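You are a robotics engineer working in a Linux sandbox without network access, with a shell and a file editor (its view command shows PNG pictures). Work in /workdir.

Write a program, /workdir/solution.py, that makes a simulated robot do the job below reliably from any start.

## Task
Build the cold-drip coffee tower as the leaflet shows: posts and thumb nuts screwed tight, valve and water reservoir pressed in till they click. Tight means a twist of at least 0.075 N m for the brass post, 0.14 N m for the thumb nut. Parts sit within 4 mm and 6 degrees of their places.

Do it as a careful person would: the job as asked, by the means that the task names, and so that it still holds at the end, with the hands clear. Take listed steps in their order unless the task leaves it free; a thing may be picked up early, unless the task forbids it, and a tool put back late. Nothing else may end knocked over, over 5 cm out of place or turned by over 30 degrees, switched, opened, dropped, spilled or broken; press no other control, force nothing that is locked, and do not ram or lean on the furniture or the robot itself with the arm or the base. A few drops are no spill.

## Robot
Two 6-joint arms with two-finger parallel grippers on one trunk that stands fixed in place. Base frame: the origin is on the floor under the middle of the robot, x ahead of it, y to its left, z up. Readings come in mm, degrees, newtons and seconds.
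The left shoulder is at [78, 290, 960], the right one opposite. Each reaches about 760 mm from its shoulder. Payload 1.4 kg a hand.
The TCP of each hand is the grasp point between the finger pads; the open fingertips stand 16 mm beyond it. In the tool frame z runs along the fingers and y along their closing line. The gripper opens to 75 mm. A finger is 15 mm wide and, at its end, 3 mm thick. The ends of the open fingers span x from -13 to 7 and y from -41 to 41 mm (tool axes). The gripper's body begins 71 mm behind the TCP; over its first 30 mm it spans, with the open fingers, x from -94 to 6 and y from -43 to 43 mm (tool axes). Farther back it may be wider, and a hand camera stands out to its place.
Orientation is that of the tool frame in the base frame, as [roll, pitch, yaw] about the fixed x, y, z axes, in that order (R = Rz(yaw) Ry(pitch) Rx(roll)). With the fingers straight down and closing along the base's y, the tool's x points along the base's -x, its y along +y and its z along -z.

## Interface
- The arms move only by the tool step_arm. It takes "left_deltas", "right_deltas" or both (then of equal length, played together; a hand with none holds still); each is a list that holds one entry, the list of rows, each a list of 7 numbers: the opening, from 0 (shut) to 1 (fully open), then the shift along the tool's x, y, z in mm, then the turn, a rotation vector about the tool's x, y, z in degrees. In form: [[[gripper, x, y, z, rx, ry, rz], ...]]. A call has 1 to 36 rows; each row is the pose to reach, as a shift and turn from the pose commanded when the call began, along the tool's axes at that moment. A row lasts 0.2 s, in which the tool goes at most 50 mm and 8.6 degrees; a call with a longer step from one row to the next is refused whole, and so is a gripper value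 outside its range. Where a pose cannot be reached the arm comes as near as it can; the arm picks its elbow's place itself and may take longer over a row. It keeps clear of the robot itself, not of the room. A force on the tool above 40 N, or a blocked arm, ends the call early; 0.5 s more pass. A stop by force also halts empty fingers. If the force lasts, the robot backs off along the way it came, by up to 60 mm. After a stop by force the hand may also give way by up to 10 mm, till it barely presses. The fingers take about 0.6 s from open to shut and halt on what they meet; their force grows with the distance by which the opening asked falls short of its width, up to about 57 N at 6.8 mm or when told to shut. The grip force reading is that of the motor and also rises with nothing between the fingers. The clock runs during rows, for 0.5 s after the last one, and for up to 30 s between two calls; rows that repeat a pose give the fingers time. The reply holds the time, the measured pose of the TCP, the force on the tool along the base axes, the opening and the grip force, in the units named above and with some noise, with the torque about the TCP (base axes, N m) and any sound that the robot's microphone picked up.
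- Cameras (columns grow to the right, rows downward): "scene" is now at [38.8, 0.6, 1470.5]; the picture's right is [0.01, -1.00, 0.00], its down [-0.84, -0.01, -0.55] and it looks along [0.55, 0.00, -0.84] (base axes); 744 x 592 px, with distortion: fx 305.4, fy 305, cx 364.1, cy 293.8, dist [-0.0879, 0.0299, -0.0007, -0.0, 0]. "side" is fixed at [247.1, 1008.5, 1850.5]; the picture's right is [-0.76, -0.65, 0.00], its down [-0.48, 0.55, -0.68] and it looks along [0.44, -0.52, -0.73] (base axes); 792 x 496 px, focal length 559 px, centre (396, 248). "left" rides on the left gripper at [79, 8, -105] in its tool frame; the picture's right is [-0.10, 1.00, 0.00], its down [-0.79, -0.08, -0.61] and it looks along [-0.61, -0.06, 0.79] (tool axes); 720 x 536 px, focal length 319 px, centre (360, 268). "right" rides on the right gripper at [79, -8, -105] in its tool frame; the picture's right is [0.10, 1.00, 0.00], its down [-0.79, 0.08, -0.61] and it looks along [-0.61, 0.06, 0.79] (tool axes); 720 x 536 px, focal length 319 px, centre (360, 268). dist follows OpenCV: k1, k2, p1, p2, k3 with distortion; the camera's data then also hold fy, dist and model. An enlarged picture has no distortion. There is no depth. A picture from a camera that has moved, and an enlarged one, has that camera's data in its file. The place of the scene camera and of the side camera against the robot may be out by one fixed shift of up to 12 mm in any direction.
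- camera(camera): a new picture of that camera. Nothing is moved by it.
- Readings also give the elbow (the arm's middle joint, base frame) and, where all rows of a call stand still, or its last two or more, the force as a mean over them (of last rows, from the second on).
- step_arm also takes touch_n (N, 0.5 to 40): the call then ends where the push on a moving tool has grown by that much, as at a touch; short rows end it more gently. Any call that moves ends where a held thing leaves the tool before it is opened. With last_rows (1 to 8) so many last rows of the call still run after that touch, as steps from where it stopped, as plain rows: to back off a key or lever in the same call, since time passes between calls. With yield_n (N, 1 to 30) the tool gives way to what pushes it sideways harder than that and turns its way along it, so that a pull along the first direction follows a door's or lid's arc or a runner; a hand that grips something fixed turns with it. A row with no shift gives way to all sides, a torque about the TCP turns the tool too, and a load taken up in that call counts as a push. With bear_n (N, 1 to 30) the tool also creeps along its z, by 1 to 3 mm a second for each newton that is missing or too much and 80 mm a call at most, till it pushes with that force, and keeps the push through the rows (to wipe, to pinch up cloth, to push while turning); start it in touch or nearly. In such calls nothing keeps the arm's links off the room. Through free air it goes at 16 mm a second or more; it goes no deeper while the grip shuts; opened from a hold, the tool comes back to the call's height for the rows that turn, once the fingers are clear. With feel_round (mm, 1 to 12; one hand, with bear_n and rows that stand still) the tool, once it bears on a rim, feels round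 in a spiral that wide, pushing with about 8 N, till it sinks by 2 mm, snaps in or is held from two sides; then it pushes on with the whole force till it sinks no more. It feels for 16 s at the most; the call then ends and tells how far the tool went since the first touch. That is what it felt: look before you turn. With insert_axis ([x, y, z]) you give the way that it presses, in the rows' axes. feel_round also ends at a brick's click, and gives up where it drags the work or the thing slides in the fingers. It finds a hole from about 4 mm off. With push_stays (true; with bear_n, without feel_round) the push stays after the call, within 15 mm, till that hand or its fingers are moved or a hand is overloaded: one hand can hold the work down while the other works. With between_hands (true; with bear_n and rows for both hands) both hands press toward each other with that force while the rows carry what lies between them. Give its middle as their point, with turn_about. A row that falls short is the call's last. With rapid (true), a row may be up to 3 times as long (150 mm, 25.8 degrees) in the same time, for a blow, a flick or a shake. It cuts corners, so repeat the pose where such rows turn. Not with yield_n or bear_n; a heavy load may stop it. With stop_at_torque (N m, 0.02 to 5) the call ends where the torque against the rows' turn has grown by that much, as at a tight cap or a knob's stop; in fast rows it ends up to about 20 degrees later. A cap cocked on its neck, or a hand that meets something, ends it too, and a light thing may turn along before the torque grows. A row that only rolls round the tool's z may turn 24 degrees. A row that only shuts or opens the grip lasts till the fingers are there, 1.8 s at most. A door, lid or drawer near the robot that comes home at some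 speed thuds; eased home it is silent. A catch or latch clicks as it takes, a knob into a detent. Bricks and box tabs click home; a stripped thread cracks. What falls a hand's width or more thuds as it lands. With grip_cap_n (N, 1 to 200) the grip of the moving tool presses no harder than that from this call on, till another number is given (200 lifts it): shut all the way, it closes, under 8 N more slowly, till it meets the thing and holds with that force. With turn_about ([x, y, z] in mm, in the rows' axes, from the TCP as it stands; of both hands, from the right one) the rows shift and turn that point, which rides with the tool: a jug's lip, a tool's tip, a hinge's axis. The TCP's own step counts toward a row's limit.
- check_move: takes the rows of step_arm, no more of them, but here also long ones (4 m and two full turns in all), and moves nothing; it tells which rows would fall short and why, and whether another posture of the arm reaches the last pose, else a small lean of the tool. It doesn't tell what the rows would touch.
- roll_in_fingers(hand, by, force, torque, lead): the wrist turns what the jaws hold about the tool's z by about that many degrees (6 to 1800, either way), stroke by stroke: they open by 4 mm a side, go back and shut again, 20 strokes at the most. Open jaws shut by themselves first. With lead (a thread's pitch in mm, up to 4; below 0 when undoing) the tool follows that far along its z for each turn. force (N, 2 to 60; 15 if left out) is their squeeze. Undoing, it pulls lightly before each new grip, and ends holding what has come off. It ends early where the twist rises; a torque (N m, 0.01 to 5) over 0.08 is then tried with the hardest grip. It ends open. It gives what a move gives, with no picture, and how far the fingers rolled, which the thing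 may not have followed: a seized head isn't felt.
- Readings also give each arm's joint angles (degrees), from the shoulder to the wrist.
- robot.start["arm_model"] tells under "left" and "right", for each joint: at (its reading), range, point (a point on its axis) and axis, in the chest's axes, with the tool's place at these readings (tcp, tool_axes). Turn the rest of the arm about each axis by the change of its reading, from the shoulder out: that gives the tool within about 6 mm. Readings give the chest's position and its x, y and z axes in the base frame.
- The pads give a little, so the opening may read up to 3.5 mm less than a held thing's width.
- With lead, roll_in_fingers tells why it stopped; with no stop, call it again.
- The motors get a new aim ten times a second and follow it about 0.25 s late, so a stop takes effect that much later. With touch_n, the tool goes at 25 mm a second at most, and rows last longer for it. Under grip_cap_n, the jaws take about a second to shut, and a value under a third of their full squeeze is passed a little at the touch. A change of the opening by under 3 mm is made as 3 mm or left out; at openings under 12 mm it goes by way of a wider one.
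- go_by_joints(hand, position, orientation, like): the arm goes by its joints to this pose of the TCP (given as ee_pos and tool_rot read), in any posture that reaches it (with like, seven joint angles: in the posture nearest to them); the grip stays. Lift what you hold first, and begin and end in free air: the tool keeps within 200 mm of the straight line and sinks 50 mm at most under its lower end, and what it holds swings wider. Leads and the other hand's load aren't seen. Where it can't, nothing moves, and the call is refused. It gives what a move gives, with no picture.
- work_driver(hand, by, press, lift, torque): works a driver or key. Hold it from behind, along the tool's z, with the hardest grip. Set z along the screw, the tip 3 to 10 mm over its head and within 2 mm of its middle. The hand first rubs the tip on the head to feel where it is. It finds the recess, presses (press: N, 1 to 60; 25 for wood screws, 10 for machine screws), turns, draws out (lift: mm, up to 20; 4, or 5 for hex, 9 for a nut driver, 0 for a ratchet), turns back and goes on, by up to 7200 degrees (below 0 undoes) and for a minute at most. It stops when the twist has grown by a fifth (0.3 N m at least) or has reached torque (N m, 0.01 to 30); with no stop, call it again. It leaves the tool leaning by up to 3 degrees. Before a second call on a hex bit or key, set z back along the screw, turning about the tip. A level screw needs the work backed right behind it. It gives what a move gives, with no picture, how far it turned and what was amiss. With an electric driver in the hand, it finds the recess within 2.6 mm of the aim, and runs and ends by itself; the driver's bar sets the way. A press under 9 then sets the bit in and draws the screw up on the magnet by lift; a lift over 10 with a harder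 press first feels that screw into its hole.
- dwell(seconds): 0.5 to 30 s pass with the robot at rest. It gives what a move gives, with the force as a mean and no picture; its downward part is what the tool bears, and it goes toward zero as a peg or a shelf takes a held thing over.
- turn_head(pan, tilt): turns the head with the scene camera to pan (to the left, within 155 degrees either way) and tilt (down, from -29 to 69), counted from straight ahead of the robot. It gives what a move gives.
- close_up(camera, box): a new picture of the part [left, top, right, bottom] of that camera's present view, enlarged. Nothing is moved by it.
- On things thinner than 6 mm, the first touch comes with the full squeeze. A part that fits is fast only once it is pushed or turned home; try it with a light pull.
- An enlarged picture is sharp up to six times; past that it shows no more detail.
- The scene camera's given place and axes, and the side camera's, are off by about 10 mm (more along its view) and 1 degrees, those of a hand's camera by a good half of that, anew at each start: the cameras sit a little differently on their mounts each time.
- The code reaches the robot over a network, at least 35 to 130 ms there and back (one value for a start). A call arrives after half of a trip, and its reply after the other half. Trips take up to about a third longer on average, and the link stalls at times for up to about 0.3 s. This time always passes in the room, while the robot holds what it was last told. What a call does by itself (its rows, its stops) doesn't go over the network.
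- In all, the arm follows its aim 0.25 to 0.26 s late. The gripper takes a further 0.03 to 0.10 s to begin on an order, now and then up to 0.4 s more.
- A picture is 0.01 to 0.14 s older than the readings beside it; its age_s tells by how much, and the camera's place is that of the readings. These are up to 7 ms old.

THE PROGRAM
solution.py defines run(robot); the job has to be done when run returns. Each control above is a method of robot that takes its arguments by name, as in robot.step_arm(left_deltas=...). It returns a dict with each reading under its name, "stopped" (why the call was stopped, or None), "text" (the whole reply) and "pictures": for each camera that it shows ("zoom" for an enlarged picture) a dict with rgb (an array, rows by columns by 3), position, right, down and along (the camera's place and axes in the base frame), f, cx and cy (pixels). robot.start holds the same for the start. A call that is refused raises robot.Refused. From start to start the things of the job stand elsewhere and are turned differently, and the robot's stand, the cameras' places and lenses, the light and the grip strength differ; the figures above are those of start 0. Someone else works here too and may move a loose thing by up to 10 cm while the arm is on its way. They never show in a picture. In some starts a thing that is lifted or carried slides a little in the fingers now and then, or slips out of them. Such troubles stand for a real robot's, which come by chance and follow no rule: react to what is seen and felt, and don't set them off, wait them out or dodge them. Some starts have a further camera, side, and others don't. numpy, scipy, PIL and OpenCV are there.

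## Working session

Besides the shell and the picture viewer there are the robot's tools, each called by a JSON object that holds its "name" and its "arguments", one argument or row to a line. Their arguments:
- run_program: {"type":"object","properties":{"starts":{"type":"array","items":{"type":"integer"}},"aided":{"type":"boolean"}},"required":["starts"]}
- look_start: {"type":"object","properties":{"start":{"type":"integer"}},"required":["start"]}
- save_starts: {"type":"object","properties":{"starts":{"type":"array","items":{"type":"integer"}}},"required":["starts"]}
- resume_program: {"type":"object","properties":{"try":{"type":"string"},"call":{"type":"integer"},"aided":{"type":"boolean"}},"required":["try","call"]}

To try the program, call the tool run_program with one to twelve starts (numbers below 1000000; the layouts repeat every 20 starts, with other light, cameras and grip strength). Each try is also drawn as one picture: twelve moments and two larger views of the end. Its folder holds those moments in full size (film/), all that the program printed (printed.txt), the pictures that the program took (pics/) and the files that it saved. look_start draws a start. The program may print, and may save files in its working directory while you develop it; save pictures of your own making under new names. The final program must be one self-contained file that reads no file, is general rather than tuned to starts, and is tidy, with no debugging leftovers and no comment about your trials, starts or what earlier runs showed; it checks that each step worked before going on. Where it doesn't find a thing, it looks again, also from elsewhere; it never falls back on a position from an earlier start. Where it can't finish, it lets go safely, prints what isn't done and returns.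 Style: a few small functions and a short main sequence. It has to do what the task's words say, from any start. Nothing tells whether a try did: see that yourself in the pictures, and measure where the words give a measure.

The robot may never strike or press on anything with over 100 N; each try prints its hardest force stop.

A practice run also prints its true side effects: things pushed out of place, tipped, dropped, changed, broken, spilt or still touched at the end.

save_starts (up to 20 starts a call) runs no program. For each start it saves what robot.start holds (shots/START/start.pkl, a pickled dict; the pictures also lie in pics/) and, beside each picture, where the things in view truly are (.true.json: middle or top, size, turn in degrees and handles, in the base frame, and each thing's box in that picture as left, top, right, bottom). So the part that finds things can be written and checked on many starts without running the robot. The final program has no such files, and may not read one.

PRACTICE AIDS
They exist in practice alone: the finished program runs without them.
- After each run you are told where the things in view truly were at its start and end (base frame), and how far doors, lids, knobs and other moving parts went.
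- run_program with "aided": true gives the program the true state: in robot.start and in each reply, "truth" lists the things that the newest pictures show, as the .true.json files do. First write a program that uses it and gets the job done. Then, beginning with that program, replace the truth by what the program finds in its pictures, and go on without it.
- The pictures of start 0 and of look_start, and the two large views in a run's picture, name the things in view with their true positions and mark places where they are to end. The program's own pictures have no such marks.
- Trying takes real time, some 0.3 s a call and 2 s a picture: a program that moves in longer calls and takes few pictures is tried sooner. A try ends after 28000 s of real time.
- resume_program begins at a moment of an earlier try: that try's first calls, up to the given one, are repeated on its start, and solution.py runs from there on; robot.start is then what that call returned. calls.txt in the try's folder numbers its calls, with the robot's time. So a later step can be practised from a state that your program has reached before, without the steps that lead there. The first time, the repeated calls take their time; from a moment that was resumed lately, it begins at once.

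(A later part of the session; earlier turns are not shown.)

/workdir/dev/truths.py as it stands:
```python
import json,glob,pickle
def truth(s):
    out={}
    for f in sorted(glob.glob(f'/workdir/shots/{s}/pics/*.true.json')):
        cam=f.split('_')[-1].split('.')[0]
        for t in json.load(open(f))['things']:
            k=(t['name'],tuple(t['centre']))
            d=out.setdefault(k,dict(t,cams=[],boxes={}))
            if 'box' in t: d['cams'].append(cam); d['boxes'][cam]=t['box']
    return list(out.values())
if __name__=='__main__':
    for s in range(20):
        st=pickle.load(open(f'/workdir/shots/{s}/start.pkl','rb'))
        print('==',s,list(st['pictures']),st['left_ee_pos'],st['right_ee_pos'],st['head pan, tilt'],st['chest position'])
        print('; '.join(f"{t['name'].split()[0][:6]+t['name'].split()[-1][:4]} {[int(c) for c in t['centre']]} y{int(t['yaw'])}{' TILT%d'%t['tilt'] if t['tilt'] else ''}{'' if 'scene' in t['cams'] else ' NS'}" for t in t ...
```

```bash
cd /workdir && ls dev dev/src && cat dev/build.sh && cat dev/src/10_geometry.py
```

```text
dev:
__pycache__
ba.py
build.sh
cal_006_start1.pkl
cal_006_start10.pkl
cal_006_start13.pkl
collect.py
dv.py
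kin.py
kin0.py
src
t1.py
t10.py
t2.py
t3.py
t4.py
t5.py
t6.py
t7.py
t8.py
t9.py
tile.py
tower.py
truths.py

dev/src:
10_geometry.py
20_solids.py
25_parts.py
30_vision.py
#!/bin/bash
cat /workdir/dev/src/*.py > /workdir/dev/tower.py
"""Builds the cold-drip coffee tower. Lengths are in mm, angles in degrees, forces in N.

Every part is a known solid whose edges are fitted to the pictures. The same fit tells where
the hands truly are, so each grasp and each insertion is lined up by sight and checked by sight.
"""
import itertools

import cv2
import numpy as np
from scipy.spatial import ConvexHull
from scipy.spatial.transform import Rotation

TABLE = 740.0
UP = np.array([0.0, 0.0, 1.0])


class Trouble(Exception):
    """A step did not work out."""


# ---------------------------------------------------------------- geometry

def unit(v):
    v = np.asarray(v, float)
    return v / np.maximum(np.linalg.norm(v, axis=-1, keepdims=True), 1e-12)


def length(v):
    return np.linalg.norm(v, axis=-1)


def turn(vector):
    """Rotation matrix of a rotation vector."""
    return cv2.Rodrigues(np.radians(np.asarray(vector, float)))[0]


def turn_vector(R):
    return Rotation.from_matrix(R[..., :3, :3]).as_rotvec(degrees=True)


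def rot(axis, angle):
    return turn(np.eye(3)["xyz".index(axis)] * angle)


def pose(R=np.eye(3), p=(0, 0, 0)):
    T = np.eye(4)
    T[:3, :3], T[:3, 3] = R, p
    return T


def shift(*p):
    return pose(p=np.ravel(p))


def inv(T):
    return pose(T[:3, :3].T, -T[:3, :3].T @ T[:3, 3])


def apply(T, points):
    return np.asarray(points, float) @ T[:3, :3].T + T[:3, 3]


def about(point, R):
    """The rotation R about a point."""
    return pose(R, point - R @ point)


def blend(A, B, share):
    R = turn(share * turn_vector(B[:3, :3] @ A[:3, :3].T)) @ A[:3, :3]
    return pose(R, A[:3, 3] + share * (B[:3, 3] - A[:3, 3]))


def angle_between(a, b):
    return np.degrees(np.arccos(np.clip(unit(a) @ unit(b), -1, 1)))


def swing(a, b):
    """The smallest rotation that takes direction a to direction b."""
    return turn(unit(np.cross(a, b)) * angle_between(a, b))


def bearing(v):
    return np.degrees(np.arctan2(v[1], v[0]))


def wrap(angle, period=360):
    return (angle + period / 2) % period - period / 2


# ---------------------------------------------------------------- arm kinematics

JOINT_LOW = np.array([-148, -88, 2, -88, 2, -118.0])
JOINT_HIGH = np.array([173, 118, 175, 88, 178, 118.0])
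UPPER_ARM, FOREARM, WRIST_LINK = 264.0, np.array([245.0, 0, 60.0]), 74.0
WRIST_IN_TOOL = np.array([-44.0, 0, -166.3])
FLANGE = pose(rot("y", 90)) @ shift(-WRIST_IN_TOOL)
CAMERA_IN_TOOL = np.array([79.5, 0, -104.8])


def arm_root(side):
    return np.array([60.0, 300.0 * side, 960.0])


def link_frames(side, q):
    """Frames of the six links and of the tool; side is 1 for left, -1 for right."""
    steps = [("z", -side * q[0], arm_root(side)), ("y", q[1], (20, 0, 0)),
             ("y", q[2] - 90, (0, 0, UPPER_ARM)), ("y", q[3], FOREARM),
             ("z", side * (q[4] - 90), (WRIST_LINK, 0, 0)), ("x", -side * q[5], (0, 0, 0))]
    links = [pose(rot(axis, angle), offset) for axis, angle, offset in steps] + [FLANGE]
    return list(itertools.accumulate(links, np.matmul))


def forward(side, q):
    return link_frames(side, q)[-1]


def joint_axes(side, frames):
    signed = zip(frames, (2, 1, 1, 1, 2, 0), (-side, 1, 1, 1, side, -side))
    return np.array([sign * F[:3, k] for F, k, sign in signed])


def jacobian(side, q, point=None):
    """Shift of a point on the tool (mm) and its turn (radians), per radian of each joint."""
    frames = link_frames(side, q)
    axes = joint_axes(side, frames)
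    point = frames[-1][:3, 3] if point is None else point
    return np.vstack([np.cross(axes, point - np.array(frames)[:6, :3, 3]).T, axes.T])


def inverse(side, T):
    """Joint angles for a tool pose, or None when it is out of reach."""
    wrist = apply(T, WRIST_IN_TOOL) - arm_root(side)
    L = rot("z", -bearing(wrist)) @ T[:3, :3] @ FLANGE[:3, :3].T
    pitch, yaw = np.arctan2(-L[2, 0], L[0, 0]), np.arcsin(np.clip(L[1, 0], -1, 1))
    r = length(wrist[:2]) - 20 - WRIST_LINK * np.cos(pitch)
    z = wrist[2] + WRIST_LINK * np.sin(pitch)
    a, b, d = UPPER_ARM, length(FOREARM), np.hypot(r, z)
    if not a - b < d < a + b:
        return None
    shoulder = np.arctan2(r, z) - np.arccos((a * a + d * d - b * b) / (2 * a * d))
    elbow = np.arccos((d * d - a * a - b * b) / (2 * a * b)) + np.arctan2(FOREARM[2], FOREARM[0])
    q = [0, shoulder, elbow, pitch - shoulder - elbow, side * yaw, side * np.arctan2(L[1, 2], L[1, 1])]
    return np.degrees(q) + [-side * bearing(wrist), 0, 0, 90, 90, 0]


def joint_margin(q):
    """How far a posture is from the joint limits and from the stretched arm."""
    return -99.0 if q is None else min((q - JOINT_LOW).min(), (JOINT_HIGH - q).min(), (q[2] - 22) / 2)


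def tool_pose(p, heading, dip, roll=0):
    """The tool at p, pointing toward a heading and dip degrees below the horizontal."""
    return pose(rot("z", heading) @ rot("y", 90 + dip) @ rot("z", roll), p)
```

```bash
cd /workdir && cat dev/src/20_solids.py dev/src/25_parts.py
```

```text
# ---------------------------------------------------------------- solids

class Solid:
    """A flat figure (an outline, then its holes) swept into space, with a signed distance map."""

    def __init__(self, loops, at):
        self.loops, self.at = [np.array(loop, float) for loop in loops], at
        low, high = self.loops[0].min(0), self.loops[0].max(0)
        self.cell = max(0.2, (high - low).max() / 600)
        self.corner = low - 12
        mask = np.zeros(np.ceil((high + 12 - self.corner) / self.cell).astype(int)[::-1], np.uint8)
        for k, loop in enumerate(self.loops):
            cv2.fillPoly(mask, [np.round((loop - self.corner) / self.cell).astype(np.int32)], int(k == 0))
        outside, inside = (cv2.distanceTransform(m, cv2.DIST_L2, 5) for m in (1 - mask, mask))
        self.field = (outside - np.maximum(inside - 1, 0)) * self.cell

    def flat_distance(self, a, b):
        u, v = (a - self.corner[0]) / self.cell, (b - self.corner[1]) / self.cell
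        cu, cv = np.clip(u, 0, self.field.shape[1] - 1), np.clip(v, 0, self.field.shape[0] - 1)
        near = self.field[(cv + 0.5).astype(int), (cu + 0.5).astype(int)]
        return near + np.hypot(u - cu, v - cv) * self.cell


def along(a, b, step):
    """Evenly spread points between a and b, with the line's direction at each."""
    n = int(length(np.subtract(b, a)) / step + 0.6)
    points = a + np.outer((np.arange(n) + 0.5) / max(n, 1), np.subtract(b, a))
    return np.hstack([points, np.tile(unit(np.subtract(b, a)), (n, 1))])


def corners(loop):
    """Each vertex of a loop with the one after it, and whether the loop bends sharply there."""
    for before, here, after in zip(np.roll(loop, 1, 0), loop, np.roll(loop, -1, 0)):
        yield here, after, angle_between(here - before, after - here) > 32


class Lathe(Solid):
    """A solid of revolution about z; the profile (radius, height) runs anticlockwise."""

    def __init__(self, profile, at=np.eye(4)):
        super().__init__([profile], at)
        (_, z0), (r, z1) = self.loops[0].min(0), self.loops[0].max(0)
        self.box = np.array([[-r, -r, z0], [r, r, z1]])

    def distance(self, P):
        return self.flat_distance(np.hypot(P[..., 0], P[..., 1]), P[..., 2])

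    def edges(self, eye, step):
        """Rows of point and tangent on the rims, and on the outline as seen from the eye."""
        rows = []
        for (r, z), (r2, z2), sharp in corners(self.loops[0]):
            if sharp and r > 1:
                a = np.linspace(0, 2 * np.pi, max(10, int(6.3 * r / step)), endpoint=False)
                rows.append(np.c_[r * np.cos(a), r * np.sin(a), z + 0 * a, -np.sin(a), np.cos(a), 0 * a])
            if z2 != z and max(r, r2) > 1:
                cosine = (r + (r2 - r) / (z2 - z) * (eye[2] - z)) / max(length(eye[:2]), 1e-6)
                for sign in (-1, 1) if abs(cosine) < 1 else ():
                    a = np.arctan2(eye[1], eye[0]) + sign * np.arccos(cosine)
                    ray = np.array([np.cos(a), np.sin(a), 0])
                    rows.append(along(r * ray + z * UP, r2 * ray + z2 * UP, step * 0.7))
        return np.vstack(rows)


class Slab(Solid):
    """A flat figure in x and y, extruded from z0 to z1."""

    def __init__(self, loops, z0, z1, at=np.eye(4)):
        super().__init__(loops, at)
        self.box = np.array([[*self.loops[0].min(0), z0], [*self.loops[0].max(0), z1]])

    def distance(self, P):
        a = self.flat_distance(P[..., 0], P[..., 1])
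        b = np.maximum(self.box[0, 2] - P[..., 2], P[..., 2] - self.box[1, 2])
        return np.minimum(np.maximum(a, b), 0) + np.hypot(np.maximum(a, 0), np.maximum(b, 0))

    def edges(self, eye, step):
        rows, (z0, z1) = [], self.box[:, 2]
        for loop in self.loops:
            closed = np.vstack([loop, loop[:1]])
            run = np.r_[0, np.cumsum(length(np.diff(closed, axis=0)))]
            n = max(12, int(run[-1] / step))
            s = (np.arange(n) + 0.5) * run[-1] / n
            x, y = (np.interp(s, run, closed[:, k]) for k in (0, 1))
            tangent = unit(np.diff(closed, axis=0))[np.searchsorted(run, s) - 1]
            rows += [np.c_[x, y, z + 0 * s, tangent, 0 * s] for z in (z0, z1)]
            rows += [along(np.r_[p, z0], np.r_[p, z1], step) for p, _, sharp in corners(loop) if sharp]
        return np.vstack(rows)


class Hull:
    """A convex solid that only hides things and takes up room."""

    def __init__(self, points):
        self.at, self.planes = np.eye(4), np.unique(ConvexHull(points).equations.round(5), axis=0)
        self.box = np.array([np.min(points, 0), np.max(points, 0)], float)

    def distance(self, P):
        return (P @ self.planes[:, :3].T + self.planes[:, 3]).max(-1)


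class Wire:
    """A line of edges that takes up no room."""

    def __init__(self, points):
        self.at, self.points = np.eye(4), np.array(points, float)
        self.box = np.array([self.points.min(0), self.points.max(0)])

    def distance(self, P):
        return np.full(P.shape[:-1], np.inf)

    def edges(self, eye, step):
        return np.vstack([along(a, b, step / 2) for a, b in zip(self.points, self.points[1:])])


def cuboid(x0, x1, y0, y1, z0, z1):
    return list(itertools.product((x0, x1), (y0, y1), (z0, z1)))


def arc(x, y, r, a0=0, a1=352.5):
    a = np.radians(np.linspace(a0, a1, int(abs(a1 - a0) / 7.5) + 2))
    return np.c_[x + r * np.cos(a), y + r * np.sin(a)]


def rectangle(x0, x1, y0, y1):
    return [(x0, y0), (x1, y0), (x1, y1), (x0, y1)]


class Body:
    """A rigid thing made of solids. T is its pose in its parent, or in the room if it has none."""

    def __init__(self, name, solids=(), T=None, parent=None):
        self.name, self.solids, self.T, self.parent = name, list(solids), T, parent

    @property
    def world(self):
        return self.T if self.parent is None else self.parent.world @ self.T

    @property
    def middle(self):
        solid = self.solids[0]
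        return apply(self.world @ solid.at, solid.box.mean(0))

    def chain(self):
        return [self] + (self.parent.chain() if self.parent else [])

    def attach(self, parent):
        self.T, self.parent = self.world if parent is None else inv(parent.world) @ self.world, parent

    def distance(self, points):
        world = self.world
        return np.min([s.distance(apply(inv(world @ s.at), points)) for s in self.solids], axis=0)

    def edges(self, eye, step):
        rows = []
        for solid in self.solids:
            T = self.world @ solid.at
            local = solid.edges(apply(inv(T), eye), step)
            rows.append(np.hstack([apply(T, local[:, :3]), local[:, 3:] @ T[:3, :3].T]))
        return np.vstack(rows)

    def hides(self, points, eye, margin):
        """Which of the points lie behind this body, grown by a margin, as seen from the eye."""
        hidden = np.zeros(len(points), bool)
        for solid in self.solids:
            back = inv(self.world @ solid.at)
            P = apply(back, points)
            ray = apply(back, eye) - P
            D = unit(ray) + 1e-9
            ends = (solid.box[:, None] + np.array([-1, 1])[:, None, None] * max(margin, 0) - P) / D
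            t0, t1 = np.maximum(ends.min(0).max(1), 0), np.minimum(ends.max(0).min(1), length(ray) - 45)
            hit = np.flatnonzero((t1 > t0) & ~hidden)
            if len(hit):
                t = t0[hit, None] + (t1 - t0)[hit, None] * np.linspace(0.02, 0.99, 40) ** 1.3
                hidden[hit] = solid.distance(P[hit, None] + t[..., None] * D[hit, None]).min(1) < margin
        return hidden


# ---------------------------------------------------------------- the parts

POST_SPAN = 75.0
BASE_TOP, BLOCK_TOP = 20.0, 24.0


def shelf(half_width, disc, hole, eye):
    a, r = np.degrees(np.arcsin(half_width / disc)), 9
    half = np.vstack([arc(90 - r, r - half_width, r, -90, 0), arc(90 - r, half_width - r, r, 0, 90),
                      arc(0, 0, disc, a, 180 - a)])
    holes = [arc(0, 0, hole), arc(POST_SPAN, 0, eye), arc(-POST_SPAN, 0, eye)]
    return [Slab([np.vstack([half, -half])] + holes, 0, 12)]


STUD = [(0, 0), (2.9, 0), (2.9, 10), (2.1, 11), (0, 11)]
SHAPES = {
    "base": [Slab([rectangle(-94.8, 94.8, -49.7, 49.7)], 2.4, BASE_TOP - 0.3),
             Lathe(rectangle(33.8, 37.5, 0, 4.5), shift(0, 0, BASE_TOP)),
             Lathe(STUD, shift(POST_SPAN, 0, BASE_TOP)), Lathe(STUD, shift(-POST_SPAN, 0, BASE_TOP))],
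    "block": [Slab([rectangle(-110, 110, -65, 65), arc(-70, 25, 8.5), arc(-75, -40, 7.1)], 0, BLOCK_TOP)],
    "wide shelf": shelf(15, 36, 18.2, 6.2),
    "narrow shelf": shelf(15, 28, 7.2, 3.7),
    "post": [Lathe([(0, 0), (7.9, 0), (7.9, 88), (5.5, 88), (5.5, 204), (2.9, 204), (2.9, 223), (2.1, 224), (0, 224)])],
    "flask": [Lathe([(0, 0), (29.5, 0), (32, 4), (32, 36), (18.7, 59), (19.5, 59), (19.5, 66), (18.7, 66), (22, 75),
                     (19.5, 75), (16.5, 66), (0, 40)])],
    "chamber": [Lathe([(0, 0), (16, 0), (17.5, 1.5), (17.5, 15), (26, 15), (26, 66), (23, 66), (23, 19), (0, 19)])],
    "filter": [Lathe([(0, 0), (21.5, 0), (21.5, 4), (2.8, 4), (2.8, 24), (5.5, 24), (5.5, 38), (0, 38)])],
    "spreader": [Lathe([(0, 0), (21.3, 0), (21.3, 7), (27, 7), (27, 19), (23.4, 19), (23.4, 9), (0, 9)])],
    "nut": [Lathe([(0, 0), (10.9, 0), (10.9, 18), (7, 23.6), (0, 23.6)])],
    "valve": [Lathe([(0, 0), (2, 0), (6.5, 8), (6.5, 22), (16, 22), (16, 48), (9.5, 48), (8.2, 46), (8.2, 30), (0, 30)])],
    "reservoir": [Lathe([(0, 0), (7.7, 0), (7.7, 17), (16.6, 17), (29, 33), (29, 85), (26, 85), (26, 35), (0, 22)])],
    "cover": [Lathe([(0, 0), (24.5, 0), (24.5, 7), (30, 7), (30, 12), (8, 12), (8, 27), (6, 29), (0, 29)])],
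}

# Cross sections of a finger: z, then its least and greatest x, and its thickness.
FINGER = [(16, -1, 7, 3), (0, -17, 7, 7), (-25, -34, 6, 13), (-50, -58, 5, 24), (-71, -85, 4, 28)]


def gripper_solids(gap):
    solids = [Hull(cuboid(-94, 6, -gap / 2 - 28, gap / 2 + 28, -82, -66)), Hull(cuboid(-94, 6, -46, 46, -104, -71)),
              Hull(cuboid(-76, -12, -32, 32, -200, -100)), Hull(cuboid(-145, -70, -36, 36, -225, -130)),
              Hull(cuboid(-12, 60, -14, 14, -112, -98))]
    for side, sections in itertools.product((-1, 1), zip(FINGER, FINGER[1:])):
        solids.append(Hull([p for z, x0, x1, t in sections for p in cuboid(x0, x1, side * gap / 2, side * (gap / 2 + t), z, z)]))
    return solids
```

```bash
cd /workdir && cat dev/src/30_vision.py; cat dev/collect.py
```

```text
# ---------------------------------------------------------------- fitting edges to pictures

def given_pose(picture):
    R = np.array([picture["right"], picture["down"], picture["along"]], float).T
    return pose(Rotation.from_matrix(R).as_matrix(), picture["position"])


def lookup(image, u, v):
    return cv2.remap(image, np.float32(u), np.float32(v), cv2.INTER_LINEAR, borderMode=cv2.BORDER_REPLICATE)


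class View:
    """A picture without distortion, and the camera (a Body) that took it."""

    def __init__(self, picture, camera):
        self.camera, self.f = camera, picture["f"]
        self.centre = np.array([picture["cx"], picture["cy"]]) - 0.5
        self.rgb = np.ascontiguousarray(picture["rgb"], np.uint8)
        self.size = np.array(self.rgb.shape[1::-1])
        lab = cv2.cvtColor(np.float32(self.rgb) / 255, cv2.COLOR_RGB2Lab)
        self.lab = cv2.GaussianBlur(lab, (0, 0), 0.8)
        self.grain = max(np.median(length(np.gradient(self.lab[::4], axis=1))), 0.25)
        self.levels = {}

    def project(self, points):
        P = apply(inv(self.camera.world), points)
        return self.centre + self.f * P[..., :2] / np.maximum(P[..., 2:], 1.0)

    def scale(self, point):
        """Pixels per mm at a point."""
        return self.f / np.maximum(apply(inv(self.camera.world), point)[..., 2], 20.0)

    def shows(self, points, border=5):
        pixels = self.project(points)
        return ((pixels > border) & (pixels < self.size - border - 1)).all(-1)

    def directions(self, level):
        """Edge direction at each pixel of the reduced picture, as a doubled angle of length 0 to 1."""
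        if level not in self.levels:
            lab = cv2.resize(self.lab, None, fx=1 / level, fy=1 / level, interpolation=cv2.INTER_AREA)
            gy, gx = np.gradient(cv2.GaussianBlur(lab, (0, 0), 0.6), axis=(0, 1))
            total = (gx * gx + gy * gy).sum(2) + (1.2 + 1.5 * self.grain) ** 2
            self.levels[level] = np.dstack([(gx * gx - gy * gy).sum(2) / total, (2 * gx * gy).sum(2) / total])
        return self.levels[level]


class Outline:
    """The edges of a body that a view should show, and where the picture has edges near them."""

    def __init__(self, view, body, others):
        self.view, self.body = view, body
        eye = view.camera.world[:3, 3]
        extent = length(np.ptp(body.solids[0].box, axis=0))
        rows = body.edges(eye, max(3.5 / view.scale(body.middle), 1.0 + extent / 110))
        rows = rows[view.shows(rows[:, :3])]
        rows = rows[~body.hides(rows[:, :3], eye, -0.25)]
        for other in others:
            if other is not body and len(rows):
                rows = rows[~other.hides(rows[:, :3], eye, 0.4 if other.name in SHAPES else 1.5)]
        self.local = apply(inv(body.world), rows[:, :3])
        self.pixels = view.project(rows[:, :3])
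        self.scale = view.scale(rows[:, :3])
        tangent = unit(view.project(rows[:, :3] + 0.1 * rows[:, 3:]) - self.pixels)
        self.normal = tangent[:, ::-1] * [1, -1]

    def __len__(self):
        return len(self.local)

    def votes(self, reach):
        """How well the edges match for each shift of up to reach pixels, and the grid's step."""
        level = int(np.clip(reach / 12, 1, 4))
        field, n = self.view.directions(level), int(reach / level) + 1
        at = np.round((self.pixels + 0.5) / level - 0.5).astype(int)
        low, high = at.min(0), at.max(0)
        template = np.zeros((*(high - low + 1)[::-1], 2), np.float32)
        nx, ny = self.normal.T
        np.add.at(template, tuple((at - low).T[::-1]), np.c_[nx * nx - ny * ny, 2 * nx * ny] / len(at))
        padded = cv2.copyMakeBorder(field, n, n + 1, n, n + 1, cv2.BORDER_CONSTANT)
        window = padded[low[1]:high[1] + 2 * n + 1, low[0]:high[0] + 2 * n + 1]
        return cv2.matchTemplate(window, template, cv2.TM_CCORR), level

    def match_whole(self, reach):
        """Aims every edge at the best common shift."""
        score, level = self.votes(max(reach * np.median(self.scale), 4))
        n = len(score) // 2
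        offsets = np.stack(np.meshgrid(*[np.arange(-n, n + 1)] * 2), -1)
        best = np.unravel_index(np.argmax(score * (1 - 0.2 * (length(offsets) / n) ** 2)), score.shape)
        self.offsets = (self.normal @ (offsets[best] * level))[:, None]
        self.strength = np.full_like(self.offsets, np.clip(score[best] * 2 - 0.3, 0.01, 1) * min(1, 60 / len(self)))

    def match_each(self, reach):
        """Finds the three strongest picture edges across each edge point."""
        n = int(np.clip(reach * np.median(self.scale), 3, 24)) + 2
        across, strip = np.arange(-n, n + 1), 0
        for slide in (-2, -1, 0, 1, 2):
            at = self.pixels + slide * self.normal[:, ::-1] * [1, -1]
            strip += lookup(self.view.lab, *(at[:, k, None] + self.normal[:, k, None] * across for k in (0, 1))) / 5
        slope = length(np.gradient(strip, axis=1))
        left, mid, right = slope[:, :-2], slope[:, 1:-1], slope[:, 2:]
        peak = np.where((mid >= left) & (mid > right), mid, 0)
        place = across[1:-1] + 0.5 * (right - left) / np.maximum(2 * mid - left - right, 1e-6)
        best = np.argsort(-peak, axis=1)[:, :3]
        peak = np.take_along_axis(peak, best, 1)
        self.offsets = np.clip(np.take_along_axis(place, best, 1), -n, n)
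        self.strength = peak ** 3 / (peak ** 3 + (0.9 + 1.5 * self.view.grain) ** 3)

    def errors(self, slack):
        """World points, their distances (pixels) from the likeliest edges, and the trust in each."""
        points = apply(self.body.world, self.local)
        moved = ((self.view.project(points) - self.pixels) * self.normal).sum(1)
        error = moved[:, None] - self.offsets
        trust = self.strength / (1 + (error / np.hypot(slack * self.scale, 0.7)[:, None]) ** 2) ** 2
        pick = np.arange(len(self)), trust.argmax(1)
        return points, error[pick], trust[pick]

    def gradient(self, points):
        """Change of each error for a shift of its world point."""
        C = self.view.camera.world
        P = apply(inv(C), points)
        depth = np.maximum(P[:, 2:], 1.0)
        inward = -(self.normal * P[:, :2]).sum(1, keepdims=True) / depth
        return np.hstack([self.normal, inward]) * self.view.f / depth @ C[:3, :3].T


class Unknown:
    """A body's pose as an unknown: it may shift (mm) and turn (degrees) by about spread, in its parent's axes."""

    def __init__(self, body, spread, pivot=None):
        self.body, self.start, self.spread = body, body.T.copy(), np.array(spread, float)
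        self.pivot = body.T[:3, 3].copy() if pivot is None else np.array(pivot, float)
        self.value = np.zeros(6)

    def step(self, change):
        self.value += change
        move = self.value * self.spread
        self.body.T = shift(move[:3]) @ about(self.pivot, turn(move[3:])) @ self.start

    def jacobian(self, outline, points, gradient):
        sign = (self.body in outline.body.chain()) - (self.body in outline.view.camera.chain())
        if not sign:
            return np.zeros((len(points), 6))
        F = self.body.parent.world if self.body.parent else np.eye(4)
        lever = points - apply(F, self.pivot + self.value[:3] * self.spread[:3])
        return sign * self.spread * np.hstack([gradient @ F[:3, :3], np.radians(np.cross(lever, gradient)) @ F[:3, :3]])


def solve(outlines, unknowns, slacks):
    """Robust Gauss-Newton steps, one for each slack (mm), that move the unknowns onto the matched edges."""
    for slack in slacks:
        H = np.eye(6 * len(unknowns))
        b = np.concatenate([u.value for u in unknowns])
        for outline in outlines:
            points, error, trust = outline.errors(slack)
            gradient = outline.gradient(points)
            J = np.hstack([u.jacobian(outline, points, gradient) for u in unknowns])
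            weighted = J.T * trust / ((0.5 + 0.5 * slack) ** 2 * outline.scale ** 2 + 1.0)
            H += weighted @ J
            b = b + weighted @ error
        for unknown, change in zip(unknowns, np.linalg.solve(H, -b).reshape(-1, 6)):
            unknown.step(change)


def fit(views, bodies, unknowns, others, reach=6.0):
    """Fits the unknown poses to the views; returns, for each body, its edge points seen and the share matched."""
    while True:
        outlines = [o for o in (Outline(v, b, others) for v in views for b in bodies) if len(o) >= 10]
        for outline in outlines:
            (outline.match_whole if reach > 2.5 else outline.match_each)(reach)
        solve(outlines, unknowns, np.geomspace(reach, reach / 4, 6))
        if reach <= 1.2:
            break
        reach = max(reach / 2.5, 2.5 if reach > 2.5 else 1.2)
    trust = {b: np.concatenate([[]] + [o.errors(0.9)[2] for o in outlines if o.body is b]) for b in bodies}
    return {b: (len(t), t.mean() if len(t) else 0.0) for b, t in trust.items()}


import pickle,time
from kin import *
def T(r,h): return pose(Rot.from_euler('xyz',r[h+'_tool_rot'],degrees=True).as_matrix(),r[h+'_ee_pos'])
class R:
    def __init__(s,robot):
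        s.robot=robot;s.cmd={h:T(robot.start,h) for h in SIDE};s.g={h:1 for h in SIDE};s.last=robot.start;s.data=[];s.full={}
    def go(s,h,G,g=None):
        if g is not None: s.g[h]=g
        q0=ik(h,s.cmd[h]);q1=ik(h,G) if np.ndim(G)==2 else np.array(G,float)
        n=2
        while 1:
            P=[fk(h,q0+(q1-q0)*i/n) for i in range(n+1)]
            D=[inv(a)@b for a,b in zip(P,P[1:])]
            if max(np.linalg.norm(d[:3,3]) for d in D)<45 and max(Rot.from_matrix(d[:3,:3]).magnitude() for d in D)<np.radians(7.5): break
            n+=1
        P=P[1:]+[P[-1]]*2
        for k in range(0,len(P),14):
            rows=[]
            for p in P[k:k+14]:
                d=inv(s.cmd[h])@p;rows.append([s.g[h],*d[:3,3],*Rot.from_matrix(d[:3,:3]).as_rotvec(degrees=True)])
            s.last=s.robot.step_arm(**{h+'_deltas':[rows]});s.cmd[h]=p
            if s.last['stopped']: print('STOP',s.last['stopped'])
    def pic(s,cam,box=None,tag=''):
        r=s.robot.camera(camera=cam) if box is None else s.robot.close_up(camera=cam,box=[int(b) for b in box])
        p=list(r['pictures'].values())[0]
        if box is None: s.full[cam]=p
        import cv2
        n=len(s.data);cv2.imwrite(f'd{n:03d}.jpg',p['rgb'][...,::-1],[1,97])
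        s.data.append(dict(cam=cam,tag=tag,box=box,file=f'd{n:03d}.jpg',pic={k:v for k,v in p.items() if k!='rgb'},read={k:v for k,v in s.last.items() if k not in('pictures','text')},cmd=dict(s.cmd)))
        pickle.dump(s.data,open('data.pkl','wb'))
        return r
    def zoom(s,cam,X,z=6,tag=''):
        p=s.full[cam];d=np.array(X)-p['position'];x,y=d@p['right']/(d@p['along']),d@p['down']/(d@p['along'])
        k=1-.0879*(x*x+y*y)+.03*(x*x+y*y)**2 if cam=='scene' else 1
        H,W=p['rgb'].shape[:2];u=np.clip(p['cx']+p['f']*x*k,W/2/z,W-W/2/z);v=np.clip(p['cy']+p['f']*y*k,H/2/z,H-H/2/z)
        s.pic(cam,[u-W/2/z,v-H/2/z,u+W/2/z,v+H/2/z],tag)
PARK=[-60,-20,70,60,90,0]
def run(robot):
    r=R(robot);rng=np.random.default_rng(0)
    for h in SIDE: r.go(h,PARK)
    tr=r.pic('scene')['truth'];pickle.dump(tr,open('truth.pkl','wb'))
    B=np.array([t['centre'] for t in tr if t['name']=='drip tower base'][0])
    for t in tr:
        if 'menu' not in t['name']: r.zoom('scene',t['centre'],5.5,t['name'])
    for d in ((-120,200,0),(-120,-200,0),(150,200,100),(150,-250,100)): r.zoom('scene',B+d,2.6,'wide')
    posts=[np.array(t['centre']) for t in tr if t['name']=='brass post']
    for h in SIDE:
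        s=SIDE[h]
        r.go(h,tool(B+(-250,60*s,330),-25*s,45))
        for g in (0,.33,.66,1):
            r.go(h,r.cmd[h],g);r.pic(h,None,'open');r.pic(h,[210,170,510,393],'open')
        n=0
        while n<26:
            G=tool(B+(rng.uniform(-330,-30),rng.uniform(-90,130),rng.uniform(150,330)),-25*s+rng.uniform(-55,55),rng.uniform(25,95),rng.uniform(-60,60)*(n%2))
            if not ok(h,G,8): continue
            C=G@[79,0,-105,1];a=G[:3,:3]@[-.61,0,.79];v=B+(-80,0,0)-C[:3]
            if v@a/np.linalg.norm(v)<.85 or v@G[:3,0]/np.linalg.norm(v)<-.55: continue
            F=frames(h,ik(h,G))
            if min(np.linalg.norm((f[:3,3]-p)[:2])+max(0,f[2,3]-1000)*1.5 for f in F[3:]+[pose(p=C[:3])] for p in posts)<140: continue
            r.go(h,G);r.pic(h,None,'cal');n+=1
            if n%5==0: r.pic('scene',None,'arm')
        r.go(h,tool(B+(-250,60*s,330),-25*s,45))
        r.go(h,PARK)
    # one hand looks at the other
    r.go('left',tool((360,60,1100),-70,35));
    for G in (tool((400,-110,1080),20,0),tool((400,-110,1080),20,0,-90),tool((400,-110,1080),20,0,90)):
        r.go('right',G);r.pic('left',None,'other');r.pic('left',[200,100,520,338],'other');r.pic('scene',None,'other');r.zoom('scene',G[:3,3]-G[:3,2]*70,2,'other')
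    print('\n'*3)
```

```bash
cd /workdir && cat dev/dv.py dev/t4.py dev/t6.py; ls runs; ls runs/006_start13 | head -20; ls start0 start0/pics
```

```text
"""offline helpers"""
import pickle,sys,cv2,numpy as np
sys.path.insert(0,'/workdir/dev')
from tower import *
np.set_printoptions(precision=2,suppress=True,linewidth=170)
NAME={'drip tower base':'base','wide-holed shelf':'wide shelf','narrow-holed shelf':'narrow shelf','coffee flask':'flask','amber brewing chamber':'chamber','steel filter':'filter','drip spreader':'spreader','reservoir cover':'cover','brass post':'post','thumb nut':'nut','drip valve':'valve','water reservoir':'reservoir','parts block':'block'}
def load(run):
    D=pickle.load(open(f'/workdir/runs/{run}/data.pkl','rb'))
    for d in D: d['path']=f'/workdir/runs/{run}/'+d['file']
    return D,pickle.load(open(f'/workdir/runs/{run}/truth.pkl','rb'))
def pic(d): return dict(d['pic'],rgb=cv2.imread(d['path'])[...,::-1])
def true_body(t):
    n=NAME[t['name']]
    R=rot('z',t['yaw'])@rot('y',t['tilt'])
    return Body(n,SHAPES[n],pose(R,t['centre'])@shift(0,0,-t['size'][2]/2))
def overlay(view,bodies,others,k=2,crop=None,size=None):
    im=cv2.resize(view.rgb[...,::-1],None,fx=k,fy=k,interpolation=cv2.INTER_CUBIC)
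    px=[]
    for b in bodies:
        o=Outline(view,b,others)
        if len(o)<3: continue
        o.match_each(1.2);t=o.errors(.9)[2]
        if crop is b: px=o.pixels
        for p,w in zip(o.pixels,t):
            c=tuple(int(x) for x in np.round(((p+.5)*k-.5)*8))
            cv2.circle(im,c,8,(0,255,0) if w>.4 else (255,0,255),-1,cv2.LINE_AA,3)
    if len(px):
        lo,hi=px.min(0),px.max(0);c=(lo+hi)/2*k;r=(hi-lo).max()*k/2+12*k
        im=cv2.getRectSubPix(im,(int(2*r),int(2*r)),tuple(c))
    if size: im=cv2.resize(im,(size,int(size*im.shape[0]/im.shape[1])),interpolation=cv2.INTER_AREA)
    return im
def mosaic(ims,cols,out):
    h=max(i.shape[0] for i in ims);w=max(i.shape[1] for i in ims)
    W=np.zeros((h*((len(ims)+cols-1)//cols),w*cols,3),np.uint8)
    for k,i in enumerate(ims): W[k//cols*h:k//cols*h+i.shape[0],k%cols*w:k%cols*w+i.shape[1]]=i
    cv2.imwrite('/workdir/pics/'+out,W)
SIDE={'left':1,'right':-1}
def readT(r,h): return pose(Rotation.from_euler('xyz',r[h+'_tool_rot'],degrees=True).as_matrix(),r[h+'_ee_pos'])
BLOCKS={'006_start13':([569,-290,757],-89),'006_start1':([496,-222,757],-96),'006_start10':([539,-398,757],-92)}
def world(run):
    D,tr=load(run)
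    B=[true_body(t) for t in tr if t['name'] in NAME and t['name']!='parts block']
    B.append(true_body(dict(name='parts block',centre=BLOCKS[run][0],yaw=BLOCKS[run][1],tilt=0,size=[0,0,34])))
    cam=Body('cam',T=given_pose(D[1]['pic']))
    V=[View(pic(d),cam) for d in D if d['tag'] in NAME]
    fit(V,B,[Unknown(cam,[10,10,10,1,1,1])],B,25)
    for b in B:
        if abs(b.T[2,2])<.5:
            best=None;T0=b.T.copy();m=b.middle
            for a in range(0,360,15):
                b.T=about(m,rot('z',a))@T0
                s=np.mean([o.votes(5)[0].max() for o in (Outline(v,b,[]) for v in V) if len(o)>30])
                if best is None or s>best[0]: best=(s,b.T.copy(),a)
            b.T=best[1]
    U=[Unknown(cam,[10,10,10,1,1,1])]+[Unknown(b,[.5,.5,.3,.1,.1,.5] if b.T[2,2]>.5 else [1,1,.3,.1,.1,20],b.middle) for b in B]
    fit(V,B,U,B,4)
    return D,B,cam,V
from truths import truth
def undist(p):
    K=np.array([[p['f'],0,p['cx']-.5],[0,p['fy'],p['cy']-.5],[0,0,1]]);K2=K.copy();K2[1,1]=p['f']
    return dict(p,rgb=cv2.undistort(p['rgb'],K,np.array(p['dist']),None,K2))
from dv import *
from scipy.optimize import least_squares
MASS=[0,1.3,.9,.45,.4,.7]
def grav(s,q):
    F=link_frames(s,q);A=joint_axes(s,F);P=np.array(F)[:,:3,3]
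    com=[P[0],(P[1]+P[2])/2,(P[2]+P[3])/2,P[4],apply(F[4],[35,0,0]),apply(F[5],[90,0,-5])]
    return np.array([sum(A[i]@np.cross(com[k]-P[i],[0,0,-9.81e-3*MASS[k]]) for k in range(i,6)) for i in range(6)])
for run in BLOCKS:
  D,_=load(run);out,Bs,camT=pickle.load(open(f'cal_{run}.pkl','rb'))
  for h,s in SIDE.items():
    O=[o for o in out if o['h']==h];Q=np.array([inverse(s,o['T0']) for o in O]);G=np.array([grav(s,q) for q in Q]);M=O[0]['mount']
    lag=np.array([inverse(s,D[o['i']]['cmd'][h]) for o in O])-Q
    def res(x,m,raw=False):
        r=[]
        for o,q,g,l in zip(O,Q,G,lag):
            T=forward(s,q+x[:6]+m[0]*x[12:18]*g+m[1]*x[18:24]*np.tanh(g/.05)+m[2]*x[24:30]*np.sign(l))
            Mx=M@pose(turn(x[9:12]),x[6:9]);E=inv(T)@o['C']@inv(Mx)
            r.append(np.r_[E[:3,3],turn_vector(E)*4])
        if raw: return np.array(r)/[1,1,1,4,4,4]
        return np.r_[np.ravel(r)/.5,x[:6]/3,x[6:9]/5,x[9:12]/.6,x[12:]/1]
    print(run,h,'lag',np.abs(lag).mean(0),np.abs(lag).std(0))
    for m in ((0,0,0),(1,0,0),(1,1,0),(1,1,1)):
        x=least_squares(res,np.zeros(30),args=(m,),loss='soft_l1').x
        print(' ',m,res(x,m,True).std(0),*(x.reshape(5,6) if sum(m)==3 else []),sep=' ' if sum(m)<3 else '\n     ')
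from t5 import *
SIG['base']=[20,20,20,3,3,3]
for d in data: print(go(['off','mount','play','base','grav'],d,False))
import t5
for d in data:
    t5.print=lambda p:print({k:v for k,v in p.items() if v.any()}.__repr__().replace('array','').replace('  ',' '))
    go(['off','mount','play','base','grav'],d,True)
for extra in (['gain'],['sin'],['l1'],['l2'],['l3'],['l4'],['l5']):
    print(extra,[go(['off','mount','play','base','grav']+extra,d) for d in data])
002_start0
003_start0
004_start6
005_start13
006_start1
006_start10
006_start13
calls.txt
d000.jpg
d001.jpg
d002.jpg
d003.jpg
d004.jpg
d005.jpg
d006.jpg
d007.jpg
d008.jpg
d009.jpg
d010.jpg
d011.jpg
d012.jpg
d013.jpg
d014.jpg
d015.jpg
d016.jpg
d017.jpg
d018.jpg
start0:
pics

start0/pics:
000_left.json
000_left.png
000_right.json
000_right.png
000_scene.json
000_scene.png
000_side.json
000_side.png
```

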